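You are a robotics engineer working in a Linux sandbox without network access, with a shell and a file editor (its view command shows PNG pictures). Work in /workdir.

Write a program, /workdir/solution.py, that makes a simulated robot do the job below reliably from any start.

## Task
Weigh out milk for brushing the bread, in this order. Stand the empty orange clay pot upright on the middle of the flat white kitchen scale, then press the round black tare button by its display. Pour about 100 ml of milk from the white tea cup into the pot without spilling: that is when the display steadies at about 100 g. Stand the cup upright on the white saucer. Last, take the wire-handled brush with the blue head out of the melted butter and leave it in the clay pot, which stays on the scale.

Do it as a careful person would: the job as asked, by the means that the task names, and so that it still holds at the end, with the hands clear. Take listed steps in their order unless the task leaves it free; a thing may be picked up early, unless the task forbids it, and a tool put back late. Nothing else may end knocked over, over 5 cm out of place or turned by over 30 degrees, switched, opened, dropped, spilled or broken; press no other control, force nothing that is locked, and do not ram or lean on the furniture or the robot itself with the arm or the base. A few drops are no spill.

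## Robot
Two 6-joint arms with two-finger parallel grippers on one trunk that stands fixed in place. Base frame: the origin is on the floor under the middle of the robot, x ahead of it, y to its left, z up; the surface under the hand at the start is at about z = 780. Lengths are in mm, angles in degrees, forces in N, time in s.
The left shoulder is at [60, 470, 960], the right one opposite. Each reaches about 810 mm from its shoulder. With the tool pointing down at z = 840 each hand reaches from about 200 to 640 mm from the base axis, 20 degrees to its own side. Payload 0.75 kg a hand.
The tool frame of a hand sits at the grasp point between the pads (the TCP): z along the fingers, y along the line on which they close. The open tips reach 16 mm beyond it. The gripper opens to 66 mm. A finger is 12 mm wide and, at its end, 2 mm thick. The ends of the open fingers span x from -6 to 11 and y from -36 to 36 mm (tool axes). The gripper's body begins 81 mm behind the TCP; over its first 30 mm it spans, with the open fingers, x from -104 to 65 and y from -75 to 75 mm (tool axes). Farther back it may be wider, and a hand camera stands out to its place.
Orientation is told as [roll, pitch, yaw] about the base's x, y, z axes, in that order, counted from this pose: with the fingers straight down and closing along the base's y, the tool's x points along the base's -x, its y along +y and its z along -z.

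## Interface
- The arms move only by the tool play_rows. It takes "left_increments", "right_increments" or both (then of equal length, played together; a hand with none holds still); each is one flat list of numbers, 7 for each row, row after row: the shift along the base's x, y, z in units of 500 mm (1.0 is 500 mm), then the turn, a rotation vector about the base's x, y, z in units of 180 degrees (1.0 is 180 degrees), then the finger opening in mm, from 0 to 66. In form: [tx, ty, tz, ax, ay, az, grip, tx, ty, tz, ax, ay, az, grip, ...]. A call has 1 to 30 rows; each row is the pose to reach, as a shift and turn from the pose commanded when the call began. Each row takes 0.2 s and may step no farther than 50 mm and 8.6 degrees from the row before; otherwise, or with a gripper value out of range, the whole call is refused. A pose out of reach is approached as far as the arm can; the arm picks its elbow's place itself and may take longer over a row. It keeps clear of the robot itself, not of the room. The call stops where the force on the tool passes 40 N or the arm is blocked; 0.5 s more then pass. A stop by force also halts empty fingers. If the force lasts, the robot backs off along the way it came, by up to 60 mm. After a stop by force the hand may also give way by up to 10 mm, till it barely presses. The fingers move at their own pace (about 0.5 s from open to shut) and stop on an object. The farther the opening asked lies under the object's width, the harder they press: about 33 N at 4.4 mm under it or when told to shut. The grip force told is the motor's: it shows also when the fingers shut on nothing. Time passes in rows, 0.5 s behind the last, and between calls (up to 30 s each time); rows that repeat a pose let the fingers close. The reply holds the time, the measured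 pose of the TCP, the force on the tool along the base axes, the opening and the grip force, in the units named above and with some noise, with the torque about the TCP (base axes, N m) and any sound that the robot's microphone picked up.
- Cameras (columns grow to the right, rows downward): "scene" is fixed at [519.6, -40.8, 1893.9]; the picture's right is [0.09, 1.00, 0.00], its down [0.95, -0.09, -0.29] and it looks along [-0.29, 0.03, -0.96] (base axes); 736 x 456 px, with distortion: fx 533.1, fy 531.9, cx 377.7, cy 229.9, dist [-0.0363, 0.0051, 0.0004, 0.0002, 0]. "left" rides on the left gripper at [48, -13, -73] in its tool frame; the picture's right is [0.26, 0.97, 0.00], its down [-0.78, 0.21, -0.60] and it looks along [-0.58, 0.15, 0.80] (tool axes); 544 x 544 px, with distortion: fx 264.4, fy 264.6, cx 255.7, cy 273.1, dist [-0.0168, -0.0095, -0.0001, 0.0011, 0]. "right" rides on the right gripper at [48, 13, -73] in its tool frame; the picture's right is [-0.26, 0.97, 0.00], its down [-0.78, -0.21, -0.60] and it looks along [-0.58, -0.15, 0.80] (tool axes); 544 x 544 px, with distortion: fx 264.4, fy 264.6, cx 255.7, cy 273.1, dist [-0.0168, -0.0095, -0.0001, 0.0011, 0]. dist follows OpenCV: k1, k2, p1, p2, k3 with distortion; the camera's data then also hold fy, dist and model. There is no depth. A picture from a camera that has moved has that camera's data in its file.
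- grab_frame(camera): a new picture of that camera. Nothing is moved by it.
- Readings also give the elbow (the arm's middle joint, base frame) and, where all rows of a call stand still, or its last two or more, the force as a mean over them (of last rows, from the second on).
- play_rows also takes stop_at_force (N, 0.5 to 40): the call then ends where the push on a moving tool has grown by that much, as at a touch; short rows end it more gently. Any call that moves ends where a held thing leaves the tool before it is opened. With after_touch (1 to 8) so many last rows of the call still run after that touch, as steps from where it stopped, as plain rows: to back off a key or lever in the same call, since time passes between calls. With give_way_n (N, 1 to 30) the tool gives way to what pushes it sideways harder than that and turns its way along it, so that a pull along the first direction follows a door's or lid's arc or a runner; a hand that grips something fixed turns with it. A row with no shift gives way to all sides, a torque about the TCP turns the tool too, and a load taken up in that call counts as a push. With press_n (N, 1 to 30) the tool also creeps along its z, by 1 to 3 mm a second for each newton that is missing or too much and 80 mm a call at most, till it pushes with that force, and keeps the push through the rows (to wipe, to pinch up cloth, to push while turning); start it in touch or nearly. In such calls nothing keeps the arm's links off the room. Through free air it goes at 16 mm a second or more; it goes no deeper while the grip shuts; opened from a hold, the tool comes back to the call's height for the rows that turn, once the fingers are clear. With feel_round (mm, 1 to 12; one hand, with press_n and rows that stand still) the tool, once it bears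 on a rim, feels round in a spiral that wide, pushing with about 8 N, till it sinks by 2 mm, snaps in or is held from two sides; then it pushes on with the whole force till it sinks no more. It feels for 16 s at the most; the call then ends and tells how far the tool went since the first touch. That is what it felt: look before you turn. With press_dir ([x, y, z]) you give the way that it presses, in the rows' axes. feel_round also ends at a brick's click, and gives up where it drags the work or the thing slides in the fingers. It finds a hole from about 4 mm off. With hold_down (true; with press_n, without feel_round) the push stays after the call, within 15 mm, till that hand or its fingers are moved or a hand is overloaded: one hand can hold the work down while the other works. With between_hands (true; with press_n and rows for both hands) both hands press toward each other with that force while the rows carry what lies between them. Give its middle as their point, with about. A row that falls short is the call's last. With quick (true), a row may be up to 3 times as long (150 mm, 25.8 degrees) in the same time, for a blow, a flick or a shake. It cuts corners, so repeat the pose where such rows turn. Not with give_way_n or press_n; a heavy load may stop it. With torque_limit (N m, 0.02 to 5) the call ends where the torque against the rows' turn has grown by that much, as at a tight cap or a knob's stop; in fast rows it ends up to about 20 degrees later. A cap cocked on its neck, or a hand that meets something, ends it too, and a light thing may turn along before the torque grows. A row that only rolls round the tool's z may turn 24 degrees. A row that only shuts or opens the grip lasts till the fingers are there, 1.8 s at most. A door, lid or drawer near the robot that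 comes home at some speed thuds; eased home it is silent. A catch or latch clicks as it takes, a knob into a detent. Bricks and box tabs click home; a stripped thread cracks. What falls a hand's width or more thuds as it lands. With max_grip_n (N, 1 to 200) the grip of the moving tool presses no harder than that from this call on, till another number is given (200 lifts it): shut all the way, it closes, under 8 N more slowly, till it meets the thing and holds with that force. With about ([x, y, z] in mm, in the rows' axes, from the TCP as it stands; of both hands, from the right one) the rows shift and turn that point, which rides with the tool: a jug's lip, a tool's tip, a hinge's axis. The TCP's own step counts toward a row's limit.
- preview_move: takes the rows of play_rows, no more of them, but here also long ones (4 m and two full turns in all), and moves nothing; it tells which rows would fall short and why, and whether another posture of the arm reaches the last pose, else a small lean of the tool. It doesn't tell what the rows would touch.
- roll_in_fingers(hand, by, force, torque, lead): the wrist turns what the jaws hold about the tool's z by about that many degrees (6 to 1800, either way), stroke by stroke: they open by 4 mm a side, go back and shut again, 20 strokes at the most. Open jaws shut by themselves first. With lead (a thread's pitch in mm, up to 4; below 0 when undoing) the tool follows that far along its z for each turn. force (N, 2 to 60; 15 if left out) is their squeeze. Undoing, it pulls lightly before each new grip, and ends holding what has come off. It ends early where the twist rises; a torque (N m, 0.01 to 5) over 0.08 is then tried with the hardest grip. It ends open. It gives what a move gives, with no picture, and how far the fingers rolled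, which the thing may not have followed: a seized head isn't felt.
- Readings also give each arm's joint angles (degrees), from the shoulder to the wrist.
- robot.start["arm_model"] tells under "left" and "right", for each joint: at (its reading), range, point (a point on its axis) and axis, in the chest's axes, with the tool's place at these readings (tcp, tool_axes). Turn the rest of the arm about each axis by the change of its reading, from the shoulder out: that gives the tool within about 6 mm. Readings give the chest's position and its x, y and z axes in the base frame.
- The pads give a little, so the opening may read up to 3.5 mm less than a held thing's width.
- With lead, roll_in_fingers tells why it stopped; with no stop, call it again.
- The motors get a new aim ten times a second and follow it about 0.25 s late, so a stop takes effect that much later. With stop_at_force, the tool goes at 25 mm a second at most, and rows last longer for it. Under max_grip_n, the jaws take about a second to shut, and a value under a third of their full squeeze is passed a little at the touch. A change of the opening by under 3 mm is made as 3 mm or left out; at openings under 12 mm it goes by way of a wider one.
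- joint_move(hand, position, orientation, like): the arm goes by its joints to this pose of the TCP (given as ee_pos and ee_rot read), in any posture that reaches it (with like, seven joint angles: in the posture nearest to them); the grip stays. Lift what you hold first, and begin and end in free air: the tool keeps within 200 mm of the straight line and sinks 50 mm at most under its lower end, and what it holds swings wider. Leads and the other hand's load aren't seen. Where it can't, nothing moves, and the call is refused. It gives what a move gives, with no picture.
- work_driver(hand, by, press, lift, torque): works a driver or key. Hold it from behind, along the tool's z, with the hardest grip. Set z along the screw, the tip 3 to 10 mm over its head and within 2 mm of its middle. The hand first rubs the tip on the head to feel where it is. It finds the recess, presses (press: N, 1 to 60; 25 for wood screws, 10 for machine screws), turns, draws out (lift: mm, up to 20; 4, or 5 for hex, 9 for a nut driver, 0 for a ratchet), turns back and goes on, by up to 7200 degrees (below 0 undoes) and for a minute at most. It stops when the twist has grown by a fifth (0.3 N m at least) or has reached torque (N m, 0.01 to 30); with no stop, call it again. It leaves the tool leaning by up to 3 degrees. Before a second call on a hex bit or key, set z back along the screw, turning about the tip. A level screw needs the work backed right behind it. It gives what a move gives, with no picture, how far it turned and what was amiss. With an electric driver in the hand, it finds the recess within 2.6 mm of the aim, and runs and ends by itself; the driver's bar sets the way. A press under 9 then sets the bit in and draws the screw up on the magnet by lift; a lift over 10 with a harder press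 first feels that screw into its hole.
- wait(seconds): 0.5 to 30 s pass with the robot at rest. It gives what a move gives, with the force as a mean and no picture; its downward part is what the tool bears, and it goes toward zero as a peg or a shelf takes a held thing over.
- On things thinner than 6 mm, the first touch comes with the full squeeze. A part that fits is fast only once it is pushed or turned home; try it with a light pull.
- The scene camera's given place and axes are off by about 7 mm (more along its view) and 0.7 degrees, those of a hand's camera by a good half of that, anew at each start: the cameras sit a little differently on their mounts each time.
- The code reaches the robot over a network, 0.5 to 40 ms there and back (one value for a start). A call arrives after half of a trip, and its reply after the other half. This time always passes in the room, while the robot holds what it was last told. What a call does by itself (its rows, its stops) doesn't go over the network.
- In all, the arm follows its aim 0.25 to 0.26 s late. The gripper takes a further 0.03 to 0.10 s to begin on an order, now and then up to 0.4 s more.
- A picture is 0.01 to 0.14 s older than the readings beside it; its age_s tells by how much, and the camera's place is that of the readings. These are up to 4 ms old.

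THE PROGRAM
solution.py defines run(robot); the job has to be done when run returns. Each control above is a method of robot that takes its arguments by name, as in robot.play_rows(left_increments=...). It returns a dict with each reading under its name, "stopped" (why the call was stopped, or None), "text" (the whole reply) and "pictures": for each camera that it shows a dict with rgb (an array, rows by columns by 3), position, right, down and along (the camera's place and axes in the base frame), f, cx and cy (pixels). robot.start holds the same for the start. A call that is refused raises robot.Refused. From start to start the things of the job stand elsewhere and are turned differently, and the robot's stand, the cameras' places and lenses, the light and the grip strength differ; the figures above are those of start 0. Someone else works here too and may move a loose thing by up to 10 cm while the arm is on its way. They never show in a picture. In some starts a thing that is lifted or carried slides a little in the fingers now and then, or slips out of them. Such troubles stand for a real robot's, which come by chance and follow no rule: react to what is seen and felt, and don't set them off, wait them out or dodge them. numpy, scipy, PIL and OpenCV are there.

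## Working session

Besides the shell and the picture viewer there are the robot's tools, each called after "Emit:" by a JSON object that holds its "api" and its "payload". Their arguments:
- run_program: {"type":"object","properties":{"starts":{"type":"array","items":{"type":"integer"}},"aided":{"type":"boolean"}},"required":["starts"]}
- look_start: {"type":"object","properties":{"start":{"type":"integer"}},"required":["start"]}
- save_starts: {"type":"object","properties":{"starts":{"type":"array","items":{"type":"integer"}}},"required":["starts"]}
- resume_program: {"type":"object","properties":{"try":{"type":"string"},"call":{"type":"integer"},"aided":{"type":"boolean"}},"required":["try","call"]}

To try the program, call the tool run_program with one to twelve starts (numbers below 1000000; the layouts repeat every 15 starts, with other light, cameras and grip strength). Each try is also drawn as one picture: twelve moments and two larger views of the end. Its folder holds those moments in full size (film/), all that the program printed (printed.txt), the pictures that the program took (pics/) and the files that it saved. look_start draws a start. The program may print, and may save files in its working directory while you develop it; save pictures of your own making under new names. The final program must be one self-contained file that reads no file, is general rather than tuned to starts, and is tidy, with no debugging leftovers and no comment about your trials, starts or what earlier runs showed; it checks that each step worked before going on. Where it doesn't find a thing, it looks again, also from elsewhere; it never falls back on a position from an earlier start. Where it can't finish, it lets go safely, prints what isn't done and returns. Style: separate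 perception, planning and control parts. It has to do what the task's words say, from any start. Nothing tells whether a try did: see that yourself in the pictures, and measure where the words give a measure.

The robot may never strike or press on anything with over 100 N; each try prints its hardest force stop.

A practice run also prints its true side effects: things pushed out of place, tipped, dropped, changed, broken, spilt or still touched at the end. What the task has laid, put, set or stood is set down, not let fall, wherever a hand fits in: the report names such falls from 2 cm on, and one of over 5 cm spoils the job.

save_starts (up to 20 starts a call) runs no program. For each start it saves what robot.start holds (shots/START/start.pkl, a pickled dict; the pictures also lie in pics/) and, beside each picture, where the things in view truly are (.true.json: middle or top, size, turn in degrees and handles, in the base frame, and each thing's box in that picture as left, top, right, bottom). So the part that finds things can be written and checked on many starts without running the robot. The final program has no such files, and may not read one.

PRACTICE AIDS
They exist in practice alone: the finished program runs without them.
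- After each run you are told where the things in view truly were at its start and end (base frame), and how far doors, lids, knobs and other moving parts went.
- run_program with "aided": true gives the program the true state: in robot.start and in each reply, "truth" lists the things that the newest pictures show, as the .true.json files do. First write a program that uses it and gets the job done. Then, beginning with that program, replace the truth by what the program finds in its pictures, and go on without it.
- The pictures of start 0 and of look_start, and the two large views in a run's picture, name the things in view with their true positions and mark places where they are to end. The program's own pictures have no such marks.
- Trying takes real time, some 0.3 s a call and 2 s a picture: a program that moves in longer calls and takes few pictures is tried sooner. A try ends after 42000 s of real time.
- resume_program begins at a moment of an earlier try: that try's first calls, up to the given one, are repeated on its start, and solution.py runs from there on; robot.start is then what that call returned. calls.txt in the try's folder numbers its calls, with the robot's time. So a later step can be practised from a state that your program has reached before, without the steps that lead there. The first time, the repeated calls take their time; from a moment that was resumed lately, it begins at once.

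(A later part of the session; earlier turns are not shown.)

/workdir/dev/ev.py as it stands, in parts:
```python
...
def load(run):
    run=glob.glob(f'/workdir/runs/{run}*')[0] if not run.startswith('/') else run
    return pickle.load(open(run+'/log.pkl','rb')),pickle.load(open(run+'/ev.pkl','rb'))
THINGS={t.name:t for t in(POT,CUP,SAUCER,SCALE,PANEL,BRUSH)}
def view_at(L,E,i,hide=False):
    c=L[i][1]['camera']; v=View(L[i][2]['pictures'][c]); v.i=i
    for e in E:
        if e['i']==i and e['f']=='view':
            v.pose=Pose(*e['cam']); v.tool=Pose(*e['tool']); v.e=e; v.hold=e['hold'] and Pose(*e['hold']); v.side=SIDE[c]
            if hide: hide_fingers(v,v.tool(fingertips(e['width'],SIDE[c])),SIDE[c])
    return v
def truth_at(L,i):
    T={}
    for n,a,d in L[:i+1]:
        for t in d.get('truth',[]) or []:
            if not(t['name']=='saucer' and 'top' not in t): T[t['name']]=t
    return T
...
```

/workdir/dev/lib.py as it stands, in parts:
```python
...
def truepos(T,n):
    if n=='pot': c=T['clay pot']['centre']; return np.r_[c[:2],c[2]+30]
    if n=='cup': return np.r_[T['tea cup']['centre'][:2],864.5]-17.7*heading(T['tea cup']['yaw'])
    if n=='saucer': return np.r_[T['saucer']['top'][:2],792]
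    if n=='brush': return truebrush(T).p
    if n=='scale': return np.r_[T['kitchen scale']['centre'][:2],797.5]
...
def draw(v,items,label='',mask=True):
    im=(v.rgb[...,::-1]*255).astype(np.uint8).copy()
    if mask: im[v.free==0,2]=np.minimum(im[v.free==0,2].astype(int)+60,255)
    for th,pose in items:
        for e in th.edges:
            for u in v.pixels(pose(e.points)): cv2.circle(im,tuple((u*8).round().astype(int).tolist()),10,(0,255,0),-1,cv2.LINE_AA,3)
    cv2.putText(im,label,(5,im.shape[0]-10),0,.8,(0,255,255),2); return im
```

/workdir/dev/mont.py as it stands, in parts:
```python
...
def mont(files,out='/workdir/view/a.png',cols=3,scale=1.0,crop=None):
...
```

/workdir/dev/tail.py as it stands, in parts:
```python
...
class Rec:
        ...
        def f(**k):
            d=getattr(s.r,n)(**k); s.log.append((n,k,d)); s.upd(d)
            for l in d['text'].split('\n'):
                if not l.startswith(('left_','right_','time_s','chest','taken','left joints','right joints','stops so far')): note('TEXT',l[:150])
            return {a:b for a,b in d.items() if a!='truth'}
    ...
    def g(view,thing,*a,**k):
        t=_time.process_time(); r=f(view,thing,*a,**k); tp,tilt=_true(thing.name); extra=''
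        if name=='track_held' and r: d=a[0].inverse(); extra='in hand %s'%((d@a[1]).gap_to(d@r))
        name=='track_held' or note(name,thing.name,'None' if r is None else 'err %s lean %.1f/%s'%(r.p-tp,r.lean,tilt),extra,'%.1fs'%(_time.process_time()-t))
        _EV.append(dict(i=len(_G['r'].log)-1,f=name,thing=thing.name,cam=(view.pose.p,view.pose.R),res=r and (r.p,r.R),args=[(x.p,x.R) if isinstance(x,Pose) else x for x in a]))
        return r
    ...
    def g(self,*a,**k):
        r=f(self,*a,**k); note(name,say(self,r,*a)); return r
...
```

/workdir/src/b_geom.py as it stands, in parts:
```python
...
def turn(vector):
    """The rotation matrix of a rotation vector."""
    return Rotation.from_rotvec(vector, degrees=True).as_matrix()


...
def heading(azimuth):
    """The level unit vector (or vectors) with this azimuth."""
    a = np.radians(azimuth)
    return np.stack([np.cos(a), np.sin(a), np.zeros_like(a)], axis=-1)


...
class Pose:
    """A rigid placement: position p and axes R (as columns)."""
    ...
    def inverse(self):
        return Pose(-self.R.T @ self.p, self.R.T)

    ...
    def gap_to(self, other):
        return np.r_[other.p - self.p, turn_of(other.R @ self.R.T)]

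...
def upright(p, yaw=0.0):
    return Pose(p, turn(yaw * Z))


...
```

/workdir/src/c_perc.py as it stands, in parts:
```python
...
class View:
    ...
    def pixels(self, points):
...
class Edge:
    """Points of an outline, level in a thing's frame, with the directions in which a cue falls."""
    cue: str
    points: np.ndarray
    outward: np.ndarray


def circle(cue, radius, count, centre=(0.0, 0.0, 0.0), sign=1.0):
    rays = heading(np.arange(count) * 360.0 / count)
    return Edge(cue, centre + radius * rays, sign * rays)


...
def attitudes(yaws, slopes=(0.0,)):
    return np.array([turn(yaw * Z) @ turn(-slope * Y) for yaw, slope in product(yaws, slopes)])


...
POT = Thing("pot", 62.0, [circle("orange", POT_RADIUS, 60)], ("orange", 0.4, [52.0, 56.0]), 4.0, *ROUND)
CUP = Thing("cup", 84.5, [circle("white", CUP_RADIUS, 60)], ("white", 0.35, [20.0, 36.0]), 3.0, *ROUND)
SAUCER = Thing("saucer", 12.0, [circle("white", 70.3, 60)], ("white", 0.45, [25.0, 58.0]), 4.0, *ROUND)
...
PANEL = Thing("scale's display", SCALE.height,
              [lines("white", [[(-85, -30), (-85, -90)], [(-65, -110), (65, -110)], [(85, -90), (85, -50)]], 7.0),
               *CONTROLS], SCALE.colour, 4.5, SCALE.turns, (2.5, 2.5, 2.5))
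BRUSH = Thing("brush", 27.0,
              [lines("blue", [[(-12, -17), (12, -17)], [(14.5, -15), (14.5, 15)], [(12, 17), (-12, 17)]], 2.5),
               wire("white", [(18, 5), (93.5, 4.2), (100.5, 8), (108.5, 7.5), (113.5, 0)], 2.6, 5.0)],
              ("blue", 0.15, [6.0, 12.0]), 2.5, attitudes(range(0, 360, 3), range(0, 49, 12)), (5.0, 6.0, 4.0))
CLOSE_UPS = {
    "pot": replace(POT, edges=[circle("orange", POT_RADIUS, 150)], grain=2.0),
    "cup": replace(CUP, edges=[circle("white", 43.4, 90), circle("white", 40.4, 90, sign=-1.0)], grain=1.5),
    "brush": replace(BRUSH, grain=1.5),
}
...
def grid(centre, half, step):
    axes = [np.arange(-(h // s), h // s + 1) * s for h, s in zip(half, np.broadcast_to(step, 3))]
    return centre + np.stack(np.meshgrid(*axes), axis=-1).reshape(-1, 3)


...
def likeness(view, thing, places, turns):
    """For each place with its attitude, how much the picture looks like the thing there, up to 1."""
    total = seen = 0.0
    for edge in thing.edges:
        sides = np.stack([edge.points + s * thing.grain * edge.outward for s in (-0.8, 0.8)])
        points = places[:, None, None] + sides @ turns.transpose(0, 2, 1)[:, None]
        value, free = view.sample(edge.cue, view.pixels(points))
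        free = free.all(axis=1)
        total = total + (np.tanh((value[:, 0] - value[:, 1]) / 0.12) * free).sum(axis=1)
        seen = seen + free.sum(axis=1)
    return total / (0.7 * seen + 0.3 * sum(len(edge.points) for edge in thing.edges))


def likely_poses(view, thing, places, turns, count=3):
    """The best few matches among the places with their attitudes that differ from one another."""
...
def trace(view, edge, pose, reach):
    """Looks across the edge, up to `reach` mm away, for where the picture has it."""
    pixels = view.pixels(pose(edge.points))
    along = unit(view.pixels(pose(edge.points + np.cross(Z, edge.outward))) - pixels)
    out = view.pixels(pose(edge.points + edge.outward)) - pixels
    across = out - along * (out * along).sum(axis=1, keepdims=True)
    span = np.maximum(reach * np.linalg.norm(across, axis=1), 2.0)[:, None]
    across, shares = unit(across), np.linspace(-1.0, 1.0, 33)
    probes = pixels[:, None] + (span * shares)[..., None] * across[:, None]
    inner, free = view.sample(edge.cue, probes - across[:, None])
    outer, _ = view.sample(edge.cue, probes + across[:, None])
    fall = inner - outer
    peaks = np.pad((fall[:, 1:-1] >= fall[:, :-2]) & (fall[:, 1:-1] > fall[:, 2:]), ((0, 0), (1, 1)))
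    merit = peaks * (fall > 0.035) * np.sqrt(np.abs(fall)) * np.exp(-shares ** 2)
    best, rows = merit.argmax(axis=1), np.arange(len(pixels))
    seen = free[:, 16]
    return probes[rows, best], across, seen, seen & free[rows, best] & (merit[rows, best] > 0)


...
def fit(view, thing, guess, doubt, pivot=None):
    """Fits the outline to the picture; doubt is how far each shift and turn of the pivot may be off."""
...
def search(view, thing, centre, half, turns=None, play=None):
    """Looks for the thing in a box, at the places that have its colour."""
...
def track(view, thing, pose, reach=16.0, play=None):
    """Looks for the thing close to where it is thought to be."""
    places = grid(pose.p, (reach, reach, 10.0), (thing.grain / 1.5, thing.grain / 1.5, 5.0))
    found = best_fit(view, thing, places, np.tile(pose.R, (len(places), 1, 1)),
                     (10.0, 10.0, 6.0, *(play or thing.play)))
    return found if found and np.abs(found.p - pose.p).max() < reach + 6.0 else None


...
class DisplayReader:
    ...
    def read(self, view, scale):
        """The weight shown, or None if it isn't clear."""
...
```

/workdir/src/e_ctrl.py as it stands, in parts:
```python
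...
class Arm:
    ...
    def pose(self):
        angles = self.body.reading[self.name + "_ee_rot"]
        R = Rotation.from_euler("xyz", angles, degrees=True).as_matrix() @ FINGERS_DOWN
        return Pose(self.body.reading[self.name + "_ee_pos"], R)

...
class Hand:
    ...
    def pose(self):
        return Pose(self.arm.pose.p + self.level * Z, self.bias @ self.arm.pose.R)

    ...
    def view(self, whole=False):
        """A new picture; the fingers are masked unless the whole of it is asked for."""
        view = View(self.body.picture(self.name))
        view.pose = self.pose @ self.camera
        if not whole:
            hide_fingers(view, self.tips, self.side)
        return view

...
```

View /workdir/view/a.png

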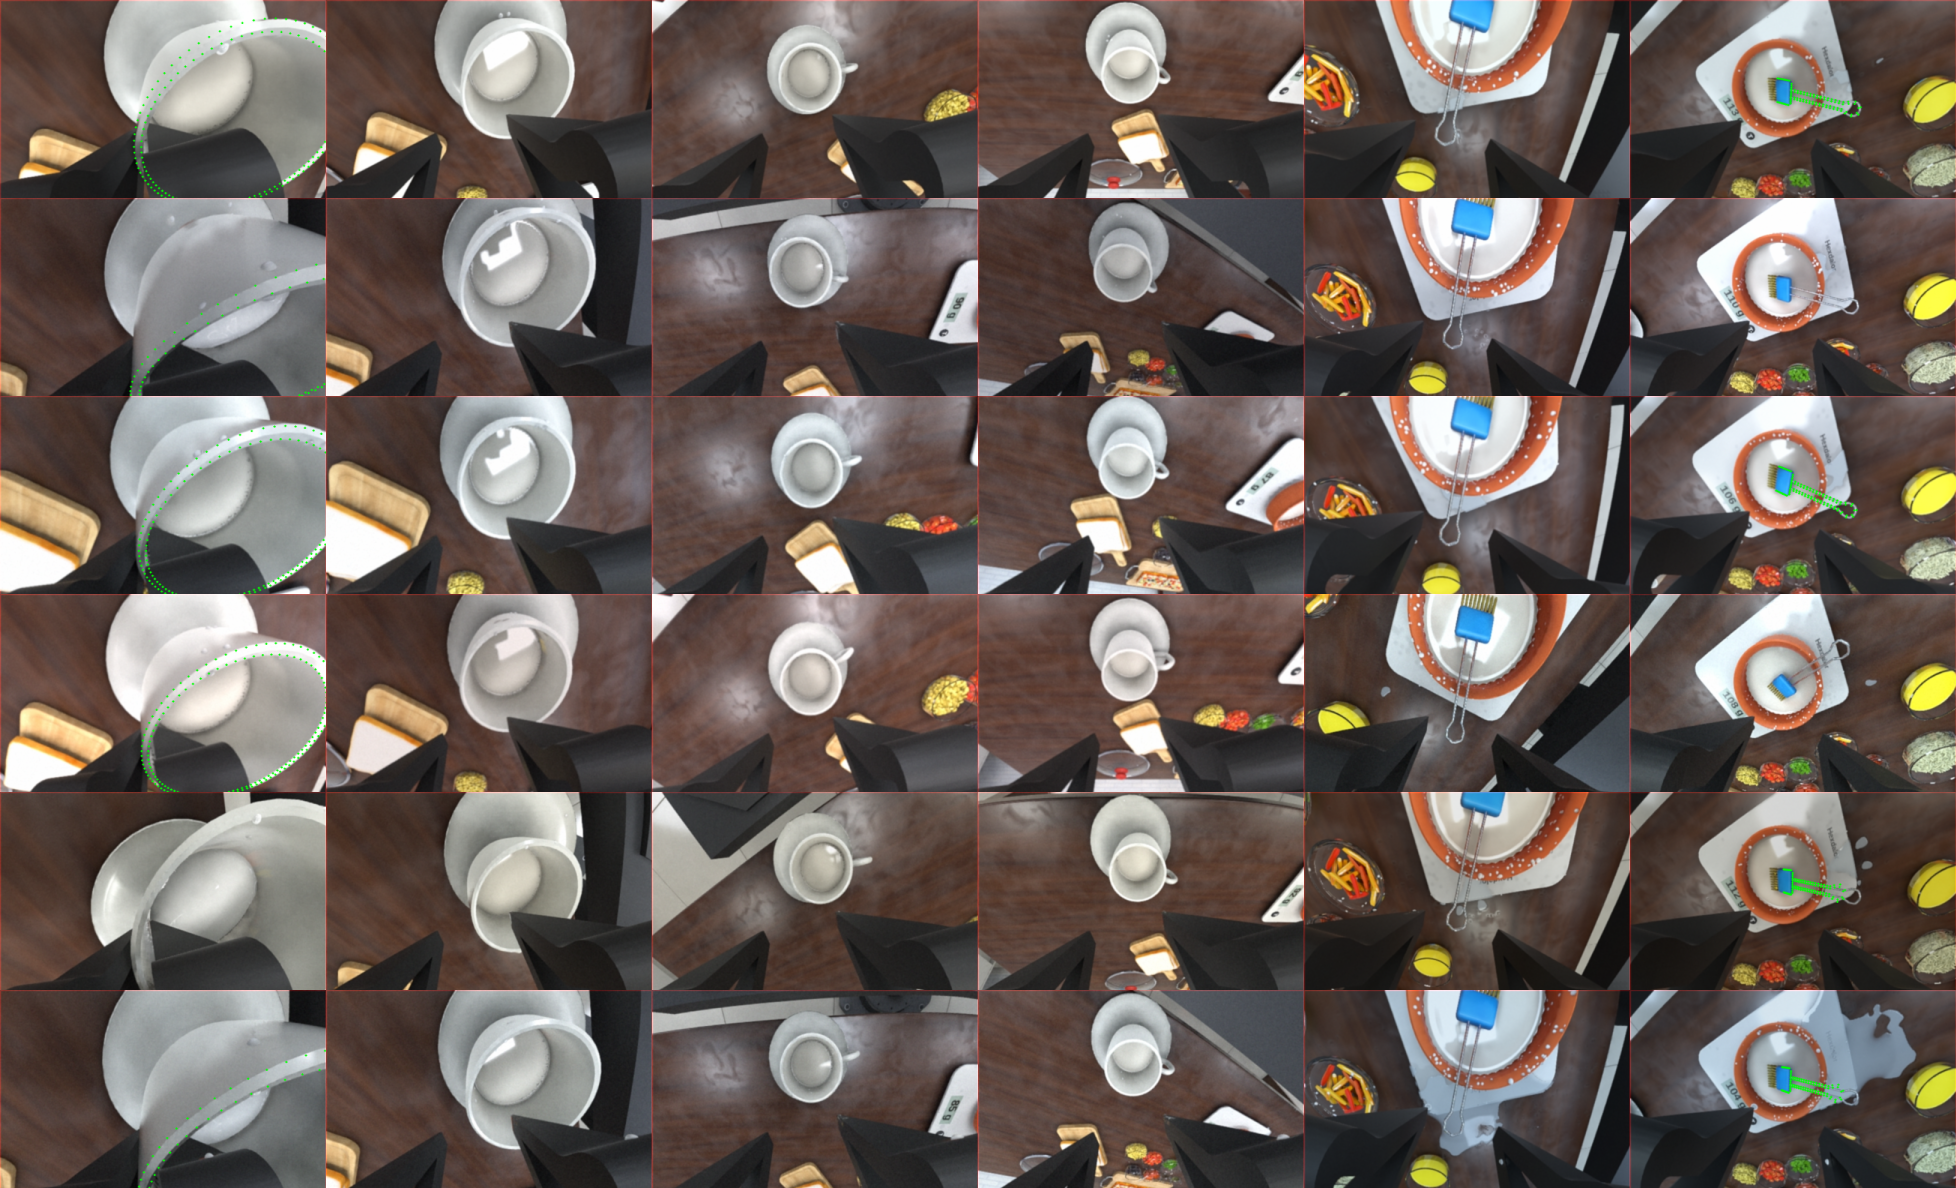

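```bash
cd /workdir/runs; for s in 0 1 2 3 4 5; do echo "=== $s"; grep ' slide ' 015_start$s/dev.txt | python -c "
import sys,re,numpy as np
last=None
for l in sys.stdin:
    m=re.match(r'#(\d+) t\d+ slide (\w+) true \[(.*?)\] seen \[(.*?)\] w (\S+)',l); t=np.array(m[3].split(),float); s=np.array(m[4].split(),float)
    if m[2]!=last: print(); print(m[2],end=': '); last=m[2]
    print('#%s(%.0f,%.0f|%.0f,%.0f,%.0f°)'%(m[1],t[0],t[2],s[0],s[2],s[4]),end=' ')
print()"; done
```

```text
=== 0

pot: #26(0,0|-0,-2,-3°) #28(-1,-0|-0,-1,-5°) #30(-2,0|-0,-4,-1°) #32(-1,-0|-0,-2,-2°) #34(-1,-0|-0,-3,-2°) #36(-2,14|0,11,-5°) #42(-1,14|1,12,-8°) 
cup: #76(0,0|-2,-0,-1°) #78(2,2|-1,1,0°) #80(2,2|-1,2,-0°) #82(3,3|-1,2,0°) #84(5,2|-1,2,-1°) #86(6,2|-1,1,0°) #88(6,0|-1,1,1°) #90(8,-1|-1,1,-1°) #92(8,-2|-0,1,0°) #102(8,-2|-0,1,-0°) #119(8,-2|-1,-3,-4°) #121(6,1|-1,2,-0°) #123(4,1|-1,2,-1°) #125(3,2|-1,1,-1°) #127(-1,3|-0,2,-2°) #130(0,4|-0,2,-1°) #132(-1,3|-0,3,-6°) #136(-0,2|1,2,-2°) 
brush: #161(0,0|0,-2,1°) #163(0,0|0,-0,-1°) #165(0,0|0,-8,5°) #167(-0,0|0,-1,-1°) #169(-1,1|0,-3,1°) #171(-1,1|0,-20,15°) #176(-1,1|0,1,-3°) 
=== 1

pot: #27(0,0|2,-4,-1°) #29(1,0|2,-5,0°) #31(2,-1|2,-3,-0°) #33(1,-1|2,-4,-1°) #35(2,-1|2,-5,-0°) #41(0,-1|2,-5,-0°) 
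cup: #72(0,0|0,-0,-2°) #74(1,2|1,2,-1°) #76(-0,2|1,2,0°) #78(0,2|1,2,2°) #80(-1,2|1,2,1°) #82(-2,2|1,1,1°) #84(-3,2|1,1,1°) #86(-1,1|1,1,1°) #88(-1,0|-2,6,-2°) #98(-1,0|9,31,2°) #115(-0,0|1,1,-0°) #117(-2,3|1,0,1°) #119(-2,2|1,1,2°) #121(-3,2|1,2,1°) #123(-2,2|1,2,1°) #126(-3,-1|-3,1,-3°) #129(-2,-4|-0,-0,0°) #131(-2,-7|0,-10,2°) #133(-5,-9|-3,-8,9°) #137(-5,-10|-4,-12,5°) 
brush: #163(0,0|5,0,-6°) #165(0,-1|5,-6,2°) #167(0,-0|5,-6,1°) #169(1,-0|1,-3,5°) #171(1,-0|2,30,2°) #173(2,-2|2,15,4°) #177(1,-2|2,24,5°) 
=== 2

pot: #26(0,0|-4,-2,-2°) #28(-0,0|-4,-2,-2°) #30(-1,0|-4,-3,-1°) #32(-1,1|-4,-5,-0°) #34(0,-0|-4,-2,-0°) #40(0,1|-4,-1,-0°) 
cup: #74(0,0|0,2,-2°) #76(0,3|2,2,1°) #78(-1,3|1,3,-1°) #80(-3,2|1,3,-0°) #82(-4,3|1,4,-1°) #84(-1,0|2,4,-3°) #86(1,0|2,5,-3°) #96(1,1|11,5,-12°) #115(1,0|2,3,-1°) #117(-3,2|1,3,-1°) #119(-2,2|1,3,-1°) #121(-1,1|2,3,-0°) #123(1,1|1,3,-2°) #126(2,1|1,3,-1°) #128(5,2|1,3,-1°) #133(4,2|2,2,0°) 
brush: #156(0,0|3,-4,2°) #158(0,0|2,-2,-1°) #160(0,0|2,-5,12°) #162(0,1|6,-8,4°) #164(1,1|2,-2,11°) #170(1,0|5,25,8°) 
=== 3

pot: #26(0,0|-3,-4,2°) #28(2,-1|-3,-4,0°) #30(2,0|-3,-4,0°) #32(2,0|-3,-1,0°) #34(2,0|-3,-4,2°) #37(2,0|-3,-4,1°) 
cup: #70(0,0|-0,2,-2°) #72(-0,3|-1,2,-0°) #74(-2,4|-2,3,-1°) #76(0,2|-1,3,-1°) #78(4,2|-1,4,-1°) #80(7,-1|-1,4,-0°) #82(7,-2|-1,4,-1°) #92(7,-2|-1,4,-1°) #109(8,-2|-1,4,-1°) #111(4,3|-1,4,-1°) #113(2,4|-1,2,-0°) #115(1,4|-1,2,0°) #117(1,5|-1,2,-0°) #120(1,6|-1,4,-1°) #122(3,6|-1,2,0°) #125(3,6|-1,2,0°) 
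brush: #151(0,0|-0,-6,2°) #153(1,-0|-0,-7,2°) #155(0,0|-0,-6,1°) #157(2,-0|-0,-6,1°) #159(-0,0|-0,-6,-0°) #165(-1,0|-0,-5,1°) 
=== 4

pot: #26(0,0|1,-4,-1°) #28(0,-0|1,-4,-1°) #30(1,1|1,-4,-1°) #32(-0,1|1,-4,-1°) #34(-1,1|1,-6,0°) #40(-1,0|1,-3,-2°) 
cup: #71(0,0|3,16,16°) #73(-1,2|0,1,-0°) #75(-2,2|0,2,-1°) #77(2,3|0,2,0°) #79(6,4|1,2,1°) #81(8,5|1,1,1°) #83(10,5|7,36,12°) #85(10,4|6,34,0°) #92(10,6|4,27,-10°) #109(10,5|1,1,1°) #111(9,5|1,0,0°) #113(9,4|1,1,1°) #115(9,4|1,1,1°) #117(10,3|1,1,1°) #119(-13,-5|-3,18,-8°) #124(-19,-16|-13,-5,0°) #126(-19,-15|-19,-16,0°) #128(-20,-16|-19,-15,0°) #130(-20,-16|-20,-16,0°) #132(-20,-16|-20,-16,0°) #134(-5,-12|-20,-16,0°) #138(-5,-12|5,-11,-10°) 
brush: #163(0,0|-0,0,-3°) #165(-1,1|-0,-4,2°) #167(0,-0|-0,-6,3°) #169(-0,0|-0,1,-3°) #171(-2,0|-0,1,-3°) #173(-2,1|-0,-9,6°) #178(-2,1|-0,2,-5°) 
=== 5

pot: #28(0,0|2,0,-1°) #30(-0,0|2,-1,-2°) #32(-0,0|2,-1,-2°) #34(-1,-0|2,0,-1°) #36(-0,-1|2,-2,-1°) #40(-1,-1|2,-2,-0°) 
cup: #76(0,0|0,-1,1°) #78(-0,3|-0,2,0°) #80(-2,3|-0,2,0°) #82(-2,4|-0,2,-0°) #84(-2,4|0,2,1°) #86(-1,3|-0,2,0°) #88(1,5|0,2,-0°) #90(1,6|5,30,7°) #100(1,6|8,30,4°) #117(2,5|0,1,1°) #119(-1,3|-0,2,1°) #121(-1,4|-0,2,0°) #123(0,4|-0,2,0°) #125(2,3|-0,3,-0°) #129(-3,-8|5,28,-14°) #132(-6,-15|-6,-14,10°) #134(-3,-20|-10,-19,3°) #138(-0,-23|-2,-26,8°) #142(-2,-20|-3,-23,-7°) #146(-2,-19|-2,-20,-3°) 
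brush: #171(0,0|1,-5,10°) #173(1,-0|1,-4,8°) #175(-1,0|0,-4,3°) #177(0,-0|1,-4,7°) #179(0,-1|1,-4,8°) #181(-0,-2|0,-5,4°) #187(-1,-2|1,-3,2°) 
```

```bash
cd /workdir/dev; python - <<'E'
from ev import *
ims=[]
for s,idx in ((1,(98,171,177)),(2,(96,170)),(4,(71,83,92)),(5,(90,)),(0,(171,34,36))):
    L,E=load('015_start%d'%s)
    for i in idx:
        v=view_at(L,E,i); it=[(CLOSE_UPS[e['thing']],Pose(*e['res'])) for e in E if e['i']==i and e.get('res')]
        ims.append(draw(v,it,'%d #%d'%(s,i))[:400]); cv2.putText(ims[-1],'%d #%d'%(s,i),(5,390),0,.8,(0,255,255),2)
mont(ims,cols=4,scale=.9)
E
```

```text
(no output)
```

View /workdir/view/a.png

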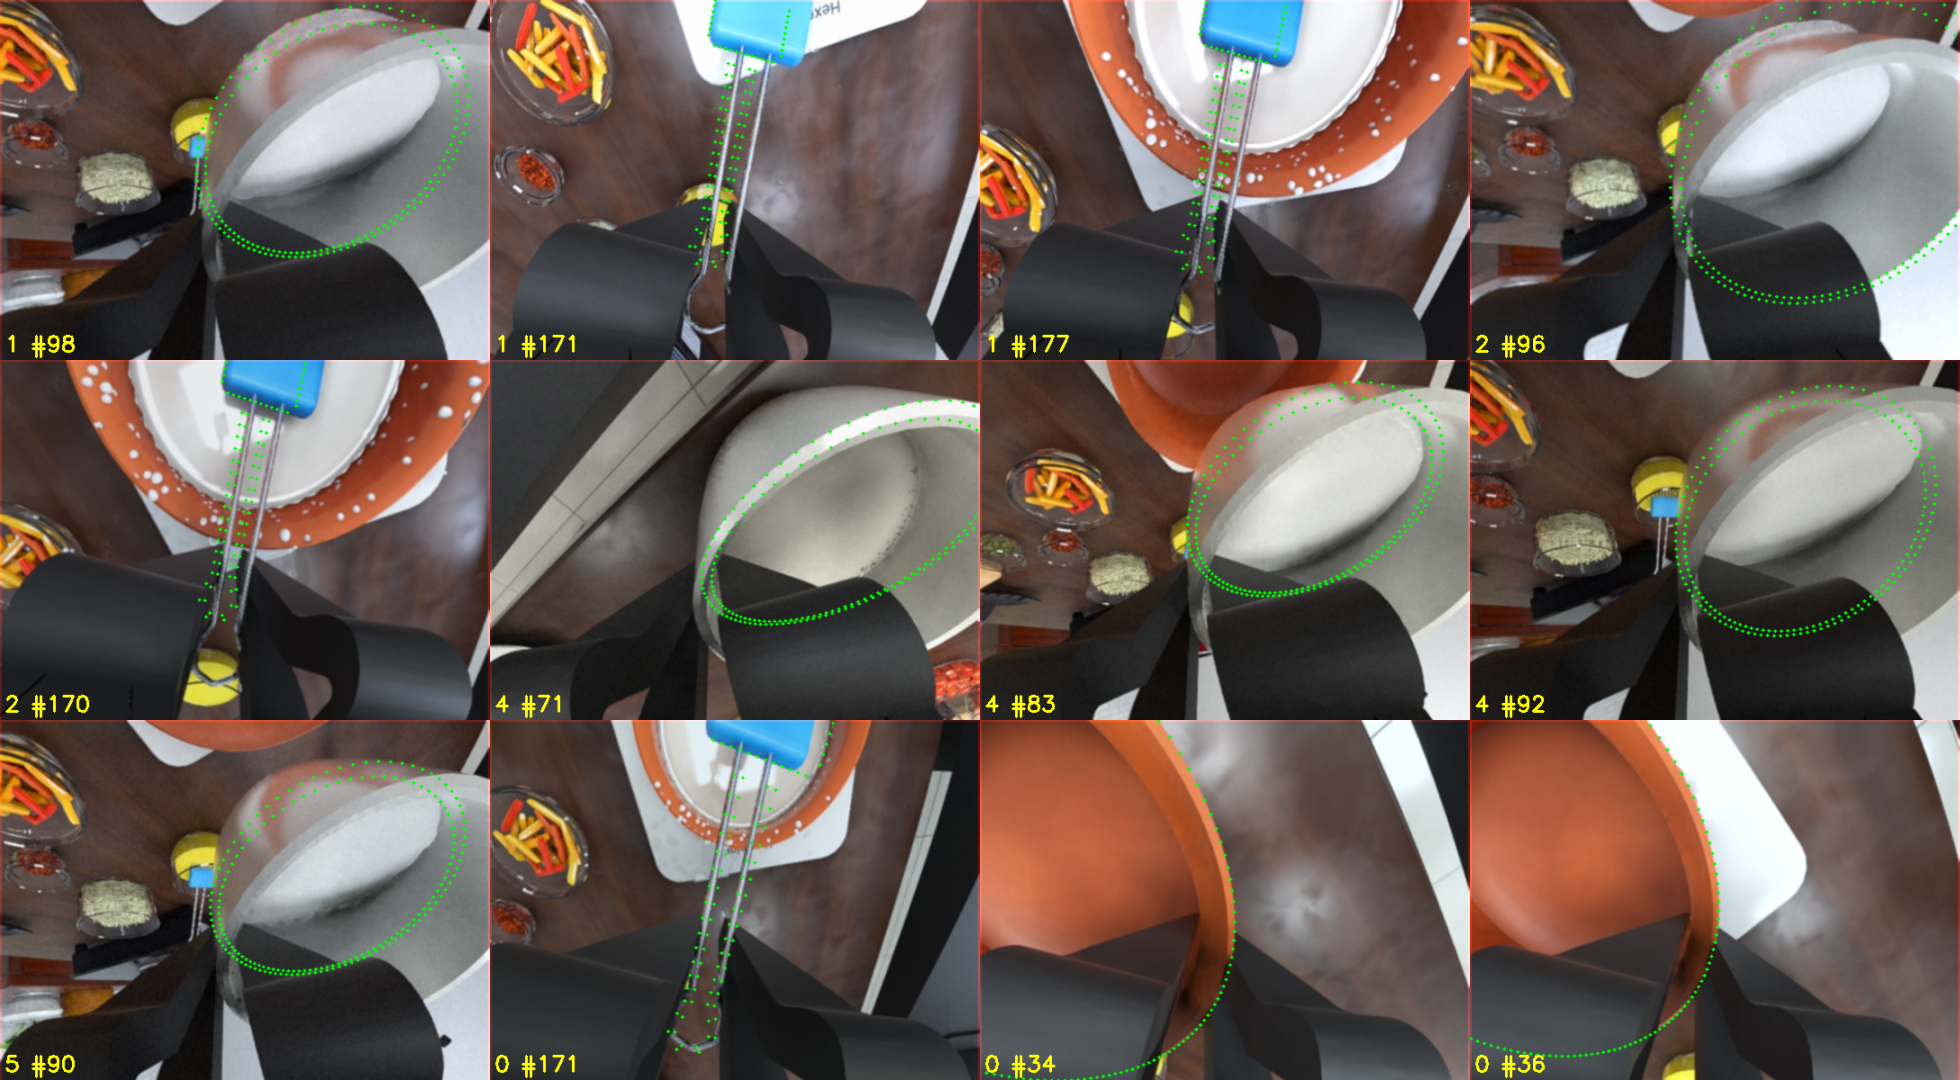

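```bash
cd /workdir; python - <<'E'
p='src/c_perc.py'; s=open(p).read()
s=s.replace('''    points: np.ndarray
    outward: np.ndarray

''','''    points: np.ndarray
    outward: np.ndarray
    glossy: bool = False    # a glossy edge may just as well rise as fall

    def fall(self, inner, outer):
        return np.abs(inner - outer) if self.glossy else inner - outer

''')
s=s.replace('''def circle(cue, radius, count, centre=(0.0, 0.0, 0.0), sign=1.0):
    rays = heading(np.arange(count) * 360.0 / count)
    return Edge(cue, centre + radius * rays, sign * rays)
''','''def circle(cue, radius, count, centre=(0.0, 0.0, 0.0), glossy=False):
    rays = heading(np.arange(count) * 360.0 / count)
    return Edge(cue, centre + radius * rays, rays, glossy)
''')
s=s.replace('''[circle("white", 43.4, 90), circle("white", 40.4, 90, sign=-1.0)], grain=1.5)''','''[circle("white", radius, 120, glossy=True) for radius in (43.4, 40.4)], grain=1.2)''')
s=s.replace('''    "brush": replace(BRUSH, grain=1.5),''','''    "brush": replace(HEAD, grain=2.0),''')
s=s.replace('''CLOSE_UPS = {''','''HEAD = replace(BRUSH, edges=BRUSH.edges[:1])
CLOSE_UPS = {''')
s=s.replace("np.tanh((value[:, 0] - value[:, 1]) / 0.12)","np.tanh(edge.fall(value[:, 0], value[:, 1]) / 0.12)")
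s=s.replace("    fall = inner - outer\n","    fall = edge.fall(inner, outer)\n")
open(p,'w').write(s)
E
cat > dev/h4.py <<'E'
from ev import *
def seqs(pats):
    for pat in pats:
      for run in sorted(glob.glob('/workdir/runs/'+pat)):
        L,E=load(run); cur=[]
        for e in [e for e in E if e['f']=='view']+[dict(load=None,hand='left'),dict(load=None,hand='right')]:
            if e['load']:
                if not cur or cur[-1].i!=e['i']-1: cur.append(view_at(L,E,e['i']))
            elif cur and cur[0].e['hand']==e['hand']: yield run.split('/')[-1],cur; cur=[]
def track_held(view, thing, tool, pose, first):
    local, thing = tool.inverse() @ pose, CLOSE_UPS[thing.name]
    if first: moves = [Pose(p) for p in grid(np.zeros(3),(6,5,6),(1.5,1.25,1.5))]
    else: moves = [Pose([x, 0.0, z], turn(swing * Y)) for x, z, swing in product(range(-8, 9, 2), range(-6, 34, 2), SW[thing.name])]
    poses=[tool@m@local for m in moves]
    likely = likely_poses(view, thing, np.array([p.p for p in poses]), np.array([p.R for p in poses]), 4)
    fits=[fit(view, thing, guess, DOUBT, tool) for guess in [pose]+likely]
    sc=[f.match*f.visible for f in fits]
    k=int(np.argmax(np.array(sc)*([1.2]+[1]*len(likely))))
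    return fits[k].pose,k,sc[0],max(sc[1:])
SW=dict(pot=[0],cup=range(-12,13,4),brush=range(-20,21,4))
DOUBT=(2.0, 1.5, 3.0, 2.0, 2.0, 1.5)
if __name__=='__main__':
  for run,vs in seqs(sys.argv[2:]):
    th=THINGS[vs[0].e['load']]
    if th.name not in sys.argv[1]: continue
    loc=vs[0].hold.inverse(); out=[]; t=time.time()
    for j,v in enumerate(vs):
        p,k,s0,s1=track_held(v,th,v.tool,v.tool@loc,j==0); new=v.tool.inverse()@p
        if j==0: g=loc.gap_to(new); ref=new; out.append('first %s %.2f/%.2f |'%(g,s0,s1))
        else: g=ref.gap_to(new); out.append('%s%.0f,%.0f,%.0f°(%.0f/%.0f)'%('#%d:'%v.i if k else '',g[0],g[2],g[4],100*s0,100*s1))
        loc=new
    print(run,th.name,'%.2fs'%((time.time()-t)/len(vs)),' '.join(out))
E
cd dev; python h4.py cup,pot,brush '014*' '015*' | sort -k2,2 -s
```

```text
014_start0 brush 0.10s first [ -0.0  -0.1  -4.6  -0.1   1.0  -0.3] 0.67/0.67 | -0,-1,0°(67/73) -0,-1,0°(67/70) -0,-1,-0°(67/70)
015_start0 brush 0.10s first [  0.1   0.6  -3.1   0.0   0.5   0.1] 0.60/0.57 | 0,-0,0°(60/63) 0,0,0°(63/60) 0,0,0°(60/63) 0,0,-0°(60/63) 0,0,-0°(60/63) 0,2,-1°(60/63)
015_start1 brush 0.10s first [ -0.2   0.4  -3.0  -1.1  -0.1  -2.9] 0.87/0.83 | -0,-0,-0°(83/83) 0,-0,-0°(83/83) -0,-1,0°(80/83) 0,-0,-0°(87/87) 0,0,-0°(87/87) 0,0,-0°(80/80)
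015_start2 brush 0.11s first [  0.5   1.1  -4.5  -1.0   0.8  -1.7] 0.73/0.73 | -0,-0,-0°(73/73) 0,-1,0°(73/73) 0,-1,0°(73/73) 0,0,0°(73/73) 0,1,-0°(70/73)
015_start3 brush 0.11s first [ -0.4  -1.0  -6.5  -0.1   0.7  -1.8] 0.87/0.87 | 0,-0,-0°(87/87) 0,-1,0°(87/87) -0,-1,0°(87/87) 0,-0,-0°(90/90) -0,1,-1°(87/83)
015_start4 brush 0.10s first [  0.1  -0.3  -2.1   0.1   0.6   0.0] 0.60/0.60 | -0,-0,0°(60/57) -0,-1,0°(57/53) -0,-1,0°(57/57) -0,-1,-0°(60/57) -0,-1,-0°(53/57) 0,-0,-1°(53/57)
015_start5 brush 0.11s first [  0.0  -1.7  -5.0   1.0   1.3  -0.1] 0.73/0.73 | -0,-0,-0°(73/77) 0,0,0°(73/73) 0,0,1°(73/80) 0,1,0°(73/77) 0,1,0°(73/80) 0,1,-0°(73/80)
014_start0 cup 0.21s first [ -2.7  -2.4   0.2   0.3  -1.0  -0.0] 0.20/0.33 | 0,1,-0°(32/33) #75:5,30,2°(8/60) #77:4,26,8°(22/29) #111:6,30,21°(19/36) #114:9,40,29°(25/66) #118:6,33,37°(30/39)
015_start0 cup 0.20s first [ -1.9  -0.7  -0.0   0.4  -1.4   0.2] 0.30/0.38 | 1,0,0°(34/36) #80:1,2,1°(29/35) 1,2,2°(35/35) 1,1,2°(33/35) 1,1,1°(40/40) 1,1,2°(35/35) 1,1,1°(32/30) 1,1,1°(38/38) 2,1,2°(39/40) 1,1,1°(39/39) 1,1,1°(38/38) 1,1,0°(41/41) 1,1,0°(41/41) 1,1,-1°(37/39) 1,1,-1°(37/37) 1,2,-1°(33/27) 1,2,-2°(32/32)
015_start1 cup 0.20s first [  0.5  -0.6  -0.4   0.2  -1.7  -0.0] 0.34/0.31 | 0,0,-0°(24/28) 0,2,-0°(26/28) -0,2,0°(32/31) 0,2,0°(31/34) 0,0,2°(31/32) 0,0,2°(30/35) 1,0,2°(25/29) 1,0,2°(29/34) 1,0,2°(28/29) 1,0,1°(25/27) 0,0,2°(31/34) 0,0,2°(32/33) 0,0,2°(30/35) 0,0,1°(27/31) #126:1,-4,1°(14/20) #129:-4,-5,-0°(15/19) #131:-7,-8,6°(12/19) -5,-11,7°(23/23) -4,-12,8°(23/23)
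015_start2 cup 0.20s first [  1.3  -3.1  -1.5   0.6   0.4  -0.0] 0.24/0.37 | 0,1,-1°(38/31) #78:0,2,-1°(37/46) 0,2,-2°(39/39) 0,2,-2°(39/39) 1,3,-3°(33/30) 1,2,-4°(32/32) 1,2,-1°(36/36) 1,2,-1°(32/32) 1,2,-0°(38/38) 1,2,-0°(36/36) 1,2,-0°(35/37) 1,2,-0°(35/39) 1,2,-0°(35/38) 1,2,-0°(35/40) 1,2,-0°(36/40)
015_start3 cup 0.21s first [  0.1  -2.3  -0.6   0.1  -0.5  -0.0] 0.43/0.57 | #72:-1,3,0°(42/56) -1,3,0°(57/59) -1,3,0°(56/56) -1,3,0°(56/56) -1,3,1°(44/47) -1,3,-0°(46/46) -1,3,0°(46/46) -1,3,1°(52/52) -1,3,0°(60/60) -1,3,0°(60/60) -1,3,0°(57/57) -1,3,0°(57/57) -1,3,0°(57/57) -1,3,0°(58/58) -1,3,0°(59/59)
015_start4 cup 0.20s first [ -0.8  -1.8  -0.6   0.3  -1.3   0.4] 0.25/0.34 | #73:1,3,0°(26/35) 1,3,-0°(36/36) 1,2,-1°(32/36) 1,2,-1°(39/39) 1,2,0°(40/40) 2,2,0°(28/30) 2,2,1°(30/30) 2,2,1°(33/32) 2,2,1°(28/28) 2,1,1°(38/38) 1,2,1°(39/40) 1,2,1°(39/40) 1,2,1°(38/38) #119:-2,16,-11°(18/32) #124:-11,22,2°(9/18) #126:-11,33,15°(18/22) #128:-7,36,27°(23/46) -6,35,28°(46/46) -6,35,28°(46/46) #134:-2,70,32°(20/24) -2,71,31°(28/32)
015_start5 cup 0.21s first [  0.5  -0.7  -0.8  -0.7   1.4  -0.3] 0.37/0.36 | -0,1,-0°(34/37) -0,1,-0°(35/38) -1,2,-1°(38/38) -1,2,-1°(34/40) -1,1,-2°(40/41) -0,2,-3°(33/39) -0,2,-2°(35/37) 0,1,-2°(37/40) -0,1,-2°(37/43) -1,1,-2°(40/40) -1,1,-2°(38/43) -1,2,-2°(34/40) #125:-1,4,-3°(32/43) #129:5,39,-6°(11/24) #132:2,59,5°(22/29) #134:4,50,1°(14/22) #138:6,39,-6°(12/22) #142:7,54,-2°(22/29) 7,51,1°(33/36)
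014_start0 pot 0.12s first [  1.2   2.2  -1.1   1.5  -1.3   0.3] 0.20/0.20 | 0,-0,0°(20/21) 1,4,1°(21/22)
015_start0 pot 0.10s first [ -0.3   3.3  -1.1   2.0  -1.6  -0.3] 0.19/0.21 | 0,-1,-0°(22/22) 0,-2,-0°(22/22) 0,-3,0°(21/21) 0,-4,1°(21/21) #36:0,8,-2°(13/23) 0,8,-2°(23/24)
015_start1 pot 0.09s first [  2.0   4.3  -2.9   3.4  -0.7   0.6] 0.27/0.27 | 0,-0,1°(28/29) 0,-0,0°(25/25) -0,0,0°(25/26) -0,1,-0°(25/25) 0,0,0°(27/27)
015_start2 pot 0.10s first [ -4.4   4.2  -2.1   3.1  -1.4  -1.8] 0.26/0.27 | 0,0,-0°(25/27) 0,0,-0°(24/25) 0,-0,-0°(25/26) 0,-0,1°(23/23) 0,1,1°(23/24)
015_start3 pot 0.10s first [ -3.3   5.4  -3.6   3.8   0.4  -2.7] 0.21/0.27 | -0,0,-0°(26/27) -0,1,-1°(25/25) -0,1,-1°(25/25) -0,-0,0°(26/26) -0,-0,0°(25/25)
015_start4 pot 0.10s first [  1.3   4.4  -2.6   3.4  -1.2   0.3] 0.23/0.23 | -0,-0,-0°(23/25) -0,-1,-0°(22/23) -0,-1,0°(21/21) -0,-2,0°(23/23) -0,-1,0°(23/23)
015_start5 pot 0.10s first [  2.2   2.7   0.6   0.0  -1.6   0.6] 0.25/0.25 | -0,-0,-0°(25/26) 0,0,-1°(23/24) -0,-0,-0°(23/25) -0,-1,1°(23/23) -0,-1,1°(23/24)
```

```bash
cd /workdir/dev; cat > h5.py <<'E'
from ev import *
def hide_cup(view,pose):
    outline=np.vstack([circle('white',r,24,(0,0,z)).points for r,z in((47,0),(46,-50),(36,-86))])
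    cv2.fillConvexPoly(view.free,cv2.convexHull(view.pixels(pose(outline)).round().astype(np.int32)),0)
def cupaxis(T): c=T['tea cup']; return np.r_[c['centre'][:2],c['centre'][2]+41.5]-17.7*heading(c['yaw'])
RIM=replace(CUP,edges=[circle("white", r, 60, glossy=True) for r in (43.4, 40.4)],grain=1.5)
def q(v,th,p):
    if p is None: return None
    f=fit(v,th,p,(1,1,1,.1,.1,.1)); return '%.2f/%.2f'%(f.match,f.visible)
ims=[]
for s in range(6):
    L,E=load('015_start%d'%s); V=[e for e in E if e['f']=='view']
    k=max(j for j,e in enumerate(V) if e['load']=='brush'); c=max(j for j,e in enumerate(V) if e['load']=='cup')
    w=[e['i'] for e in E if e['f']=='track' and e['thing']==PANEL.name and L[e['i']][1]['camera']=='left'][0]
    v=view_at(L,E,w,True); T=truth_at(L,w); sc=Pose(*v.e['scale']); seen=Pose(*[e for e in E if e['i']==w and e['f']=='track'][0]['res'])
    exp=upright(truepos(T,'pot')-truepos(T,'scale')+seen.p); p=track(v,POT,exp,30); f=fit(v,POT,exp,(10,10,3,.7,.7,.01))
    print(s,'watch pot',p and p.p-exp.p,q(v,POT,p),f.pose.p-exp.p,'%.2f %.2f'%(f.match,f.visible)); ims.append(draw(v,[(POT,f.pose)]))
    i=V[c-1]['i']; v=view_at(L,E,i,True); hide_cup(v,Pose(*[e for e in E if e['i']==i and e['f']=='track_held'][0]['res'])); T=truth_at(L,i); t=truepos(T,'saucer'); p=search(v,SAUCER,t+[5,-5,0],(120,120,10))
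    print('   saucer hover',p and p.p-t,q(v,SAUCER,p)); ims.append(draw(v,[(SAUCER,p)] if p else []))
    for j in (c+2,c+3,c+4):
        i=V[j]['i']; v=view_at(L,E,i,True); T=truth_at(L,i); t=truepos(T,'saucer'); u=cupaxis(T); t0=time.time()
        r=track(v,RIM,upright(u+[4,-4,3]),20); t0=time.time()-t0
        if r: hide_cup(v,r)
        p=search(v,SAUCER,t+[5,-5,0],(140,140,20))
        print('   look',j-c-2,'cup',r and r.p-u,q(view_at(L,E,i,True),RIM,r),'%.1fs'%t0,'saucer',p and p.p-t,q(v,SAUCER,p))
        if j==c+2: ims.append(draw(v,([(SAUCER,p)] if p else [])+([(RIM,r)] if r else [])))
    i=V[k+2]['i']; v=view_at(L,E,i,True); T=truth_at(L,i); t=truepos(T,'brush'); t0=time.time(); pot=search(v,POT,t+[0,0,30],(140,140,20)); p=search(v,HEAD,pot.p-30*Z,(45,45,10),attitudes(range(0,360,10),[36]))
    print('   head',p and p.p-t,q(v,HEAD,p),'%.1fs'%(time.time()-t0),'pot',pot.p-truepos(T,'pot'),p and p.p-pot.p); ims.append(draw(v,[(HEAD,p)] if p else []))
mont(ims,cols=8,scale=.45)
E
python h5.py
```

```text
0 watch pot [ -0.6  -3.9   1.6] 0.92/0.60 [  0.6  -2.7   1.0] 0.92 0.60
   saucer hover [ -2.7  -0.4  -2.1] 1.00/0.22
   look 0 cup [ -2.4  -8.4   3.6] 0.95/1.00 0.3s saucer [ -4.0 -12.7   4.2] 0.89/0.75
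   look 1 cup [ -2.6  -5.0   3.1] 0.97/1.00 0.2s saucer [ -3.6  -8.1   3.2] 1.00/0.67
   look 2 cup [ -4.2  -9.8   4.0] 0.92/1.00 0.3s saucer [ -5.2 -14.0   3.2] 0.95/0.68
   head [  5.5  -2.1  -4.0] 0.93/1.00 0.1s pot [  1.8  -2.5  -1.1] [  6.1   1.5 -37.1]
1 watch pot [ -0.9  -1.5   0.4] 0.89/0.45 [  0.0  -0.7   0.1] 0.89 0.45
   saucer hover [ -0.1   2.6   1.9] 1.00/0.23
   look 0 cup [  0.4   0.5   3.1] 0.98/1.00 0.3s saucer [  0.1  -1.4   1.6] 0.68/0.67
   look 1 cup [  1.7  -1.5   2.1] 0.99/1.00 0.3s saucer [  2.2  -3.2   1.1] 1.00/0.65
   look 2 cup [  1.1  -2.2   2.5] 0.97/1.00 0.3s saucer [  1.9  -3.6   2.1] 0.90/0.67
   head [  7.0   0.8  -6.9] 1.00/1.00 0.2s pot [  3.8  -0.2  -1.7] [  9.7  -0.3 -38.5]
2 watch pot [  1.7   0.6  -0.6] 0.91/0.55 [  0.3  -0.8   0.0] 0.91 0.55
   saucer hover [ -1.4   6.1   2.8] 1.00/0.27
   look 0 cup [ -4.2   3.4   1.9] 0.97/1.00 0.3s saucer [ -7.2   6.3   2.3] 0.90/0.67
   look 1 cup [ -2.5   1.7  -0.7] 0.96/1.00 0.3s saucer [ -3.1   3.1  -1.7] 1.00/0.60
   look 2 cup [ -5.3   2.5  -1.0] 0.93/1.00 0.3s saucer [ -7.5   4.4  -0.1] 0.93/0.67
   head [  6.5   1.9  -5.5] 1.00/1.00 0.2s pot [  3.1   1.2  -1.1] [  3.2   1.2 -38.0]
3 watch pot [  3.1   1.0  -0.2] 1.00/0.50 [  1.0  -1.0   0.7] 1.00 0.50
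   saucer hover [ -9.4   1.2   5.6] 1.00/0.32
   look 0 cup [ -6.1  -6.8   5.3] 0.93/1.00 0.3s saucer [ -9.0  -9.8   6.3] 0.90/0.65
   look 1 cup [ -5.2   2.9   2.4] 0.86/1.00 0.3s saucer [ -8.1   3.3   4.0] 0.88/0.68
   look 2 cup [ -7.8  -4.4   3.0] 0.85/1.00 0.3s saucer [-10.4  -5.4   3.7] 0.95/0.67
   head [  4.8   0.9  -2.8] 1.00/1.00 0.1s pot [  4.2  -2.3  -1.0] [  6.3   3.7 -35.4]
4 watch pot [  7.9   5.4  -2.7] 0.87/0.52 [  4.5   2.3  -1.0] 0.87 0.50Traceback (most recent call last):
  File "/workdir/dev/h5.py", line 18, in <module>
    i=V[c-1]['i']; v=view_at(L,E,i,True); hide_cup(v,Pose(*[e for e in E if e['i']==i and e['f']=='track_held'][0]['res'])); T=truth_at(L,i); t=truepos(T,'saucer'); p=search(v,SAUCER,t+[5,-5,0],(120,120,10))
                                                     ~~~~^^^^^^^^^^^^^^^^^^^^^^^^^^^^^^^^^^^^^^^^^^^^^^^^^^^^^^^^^^^^^^^^^
TypeError: lib.Pose() argument after * must be an iterable, not NoneType
```

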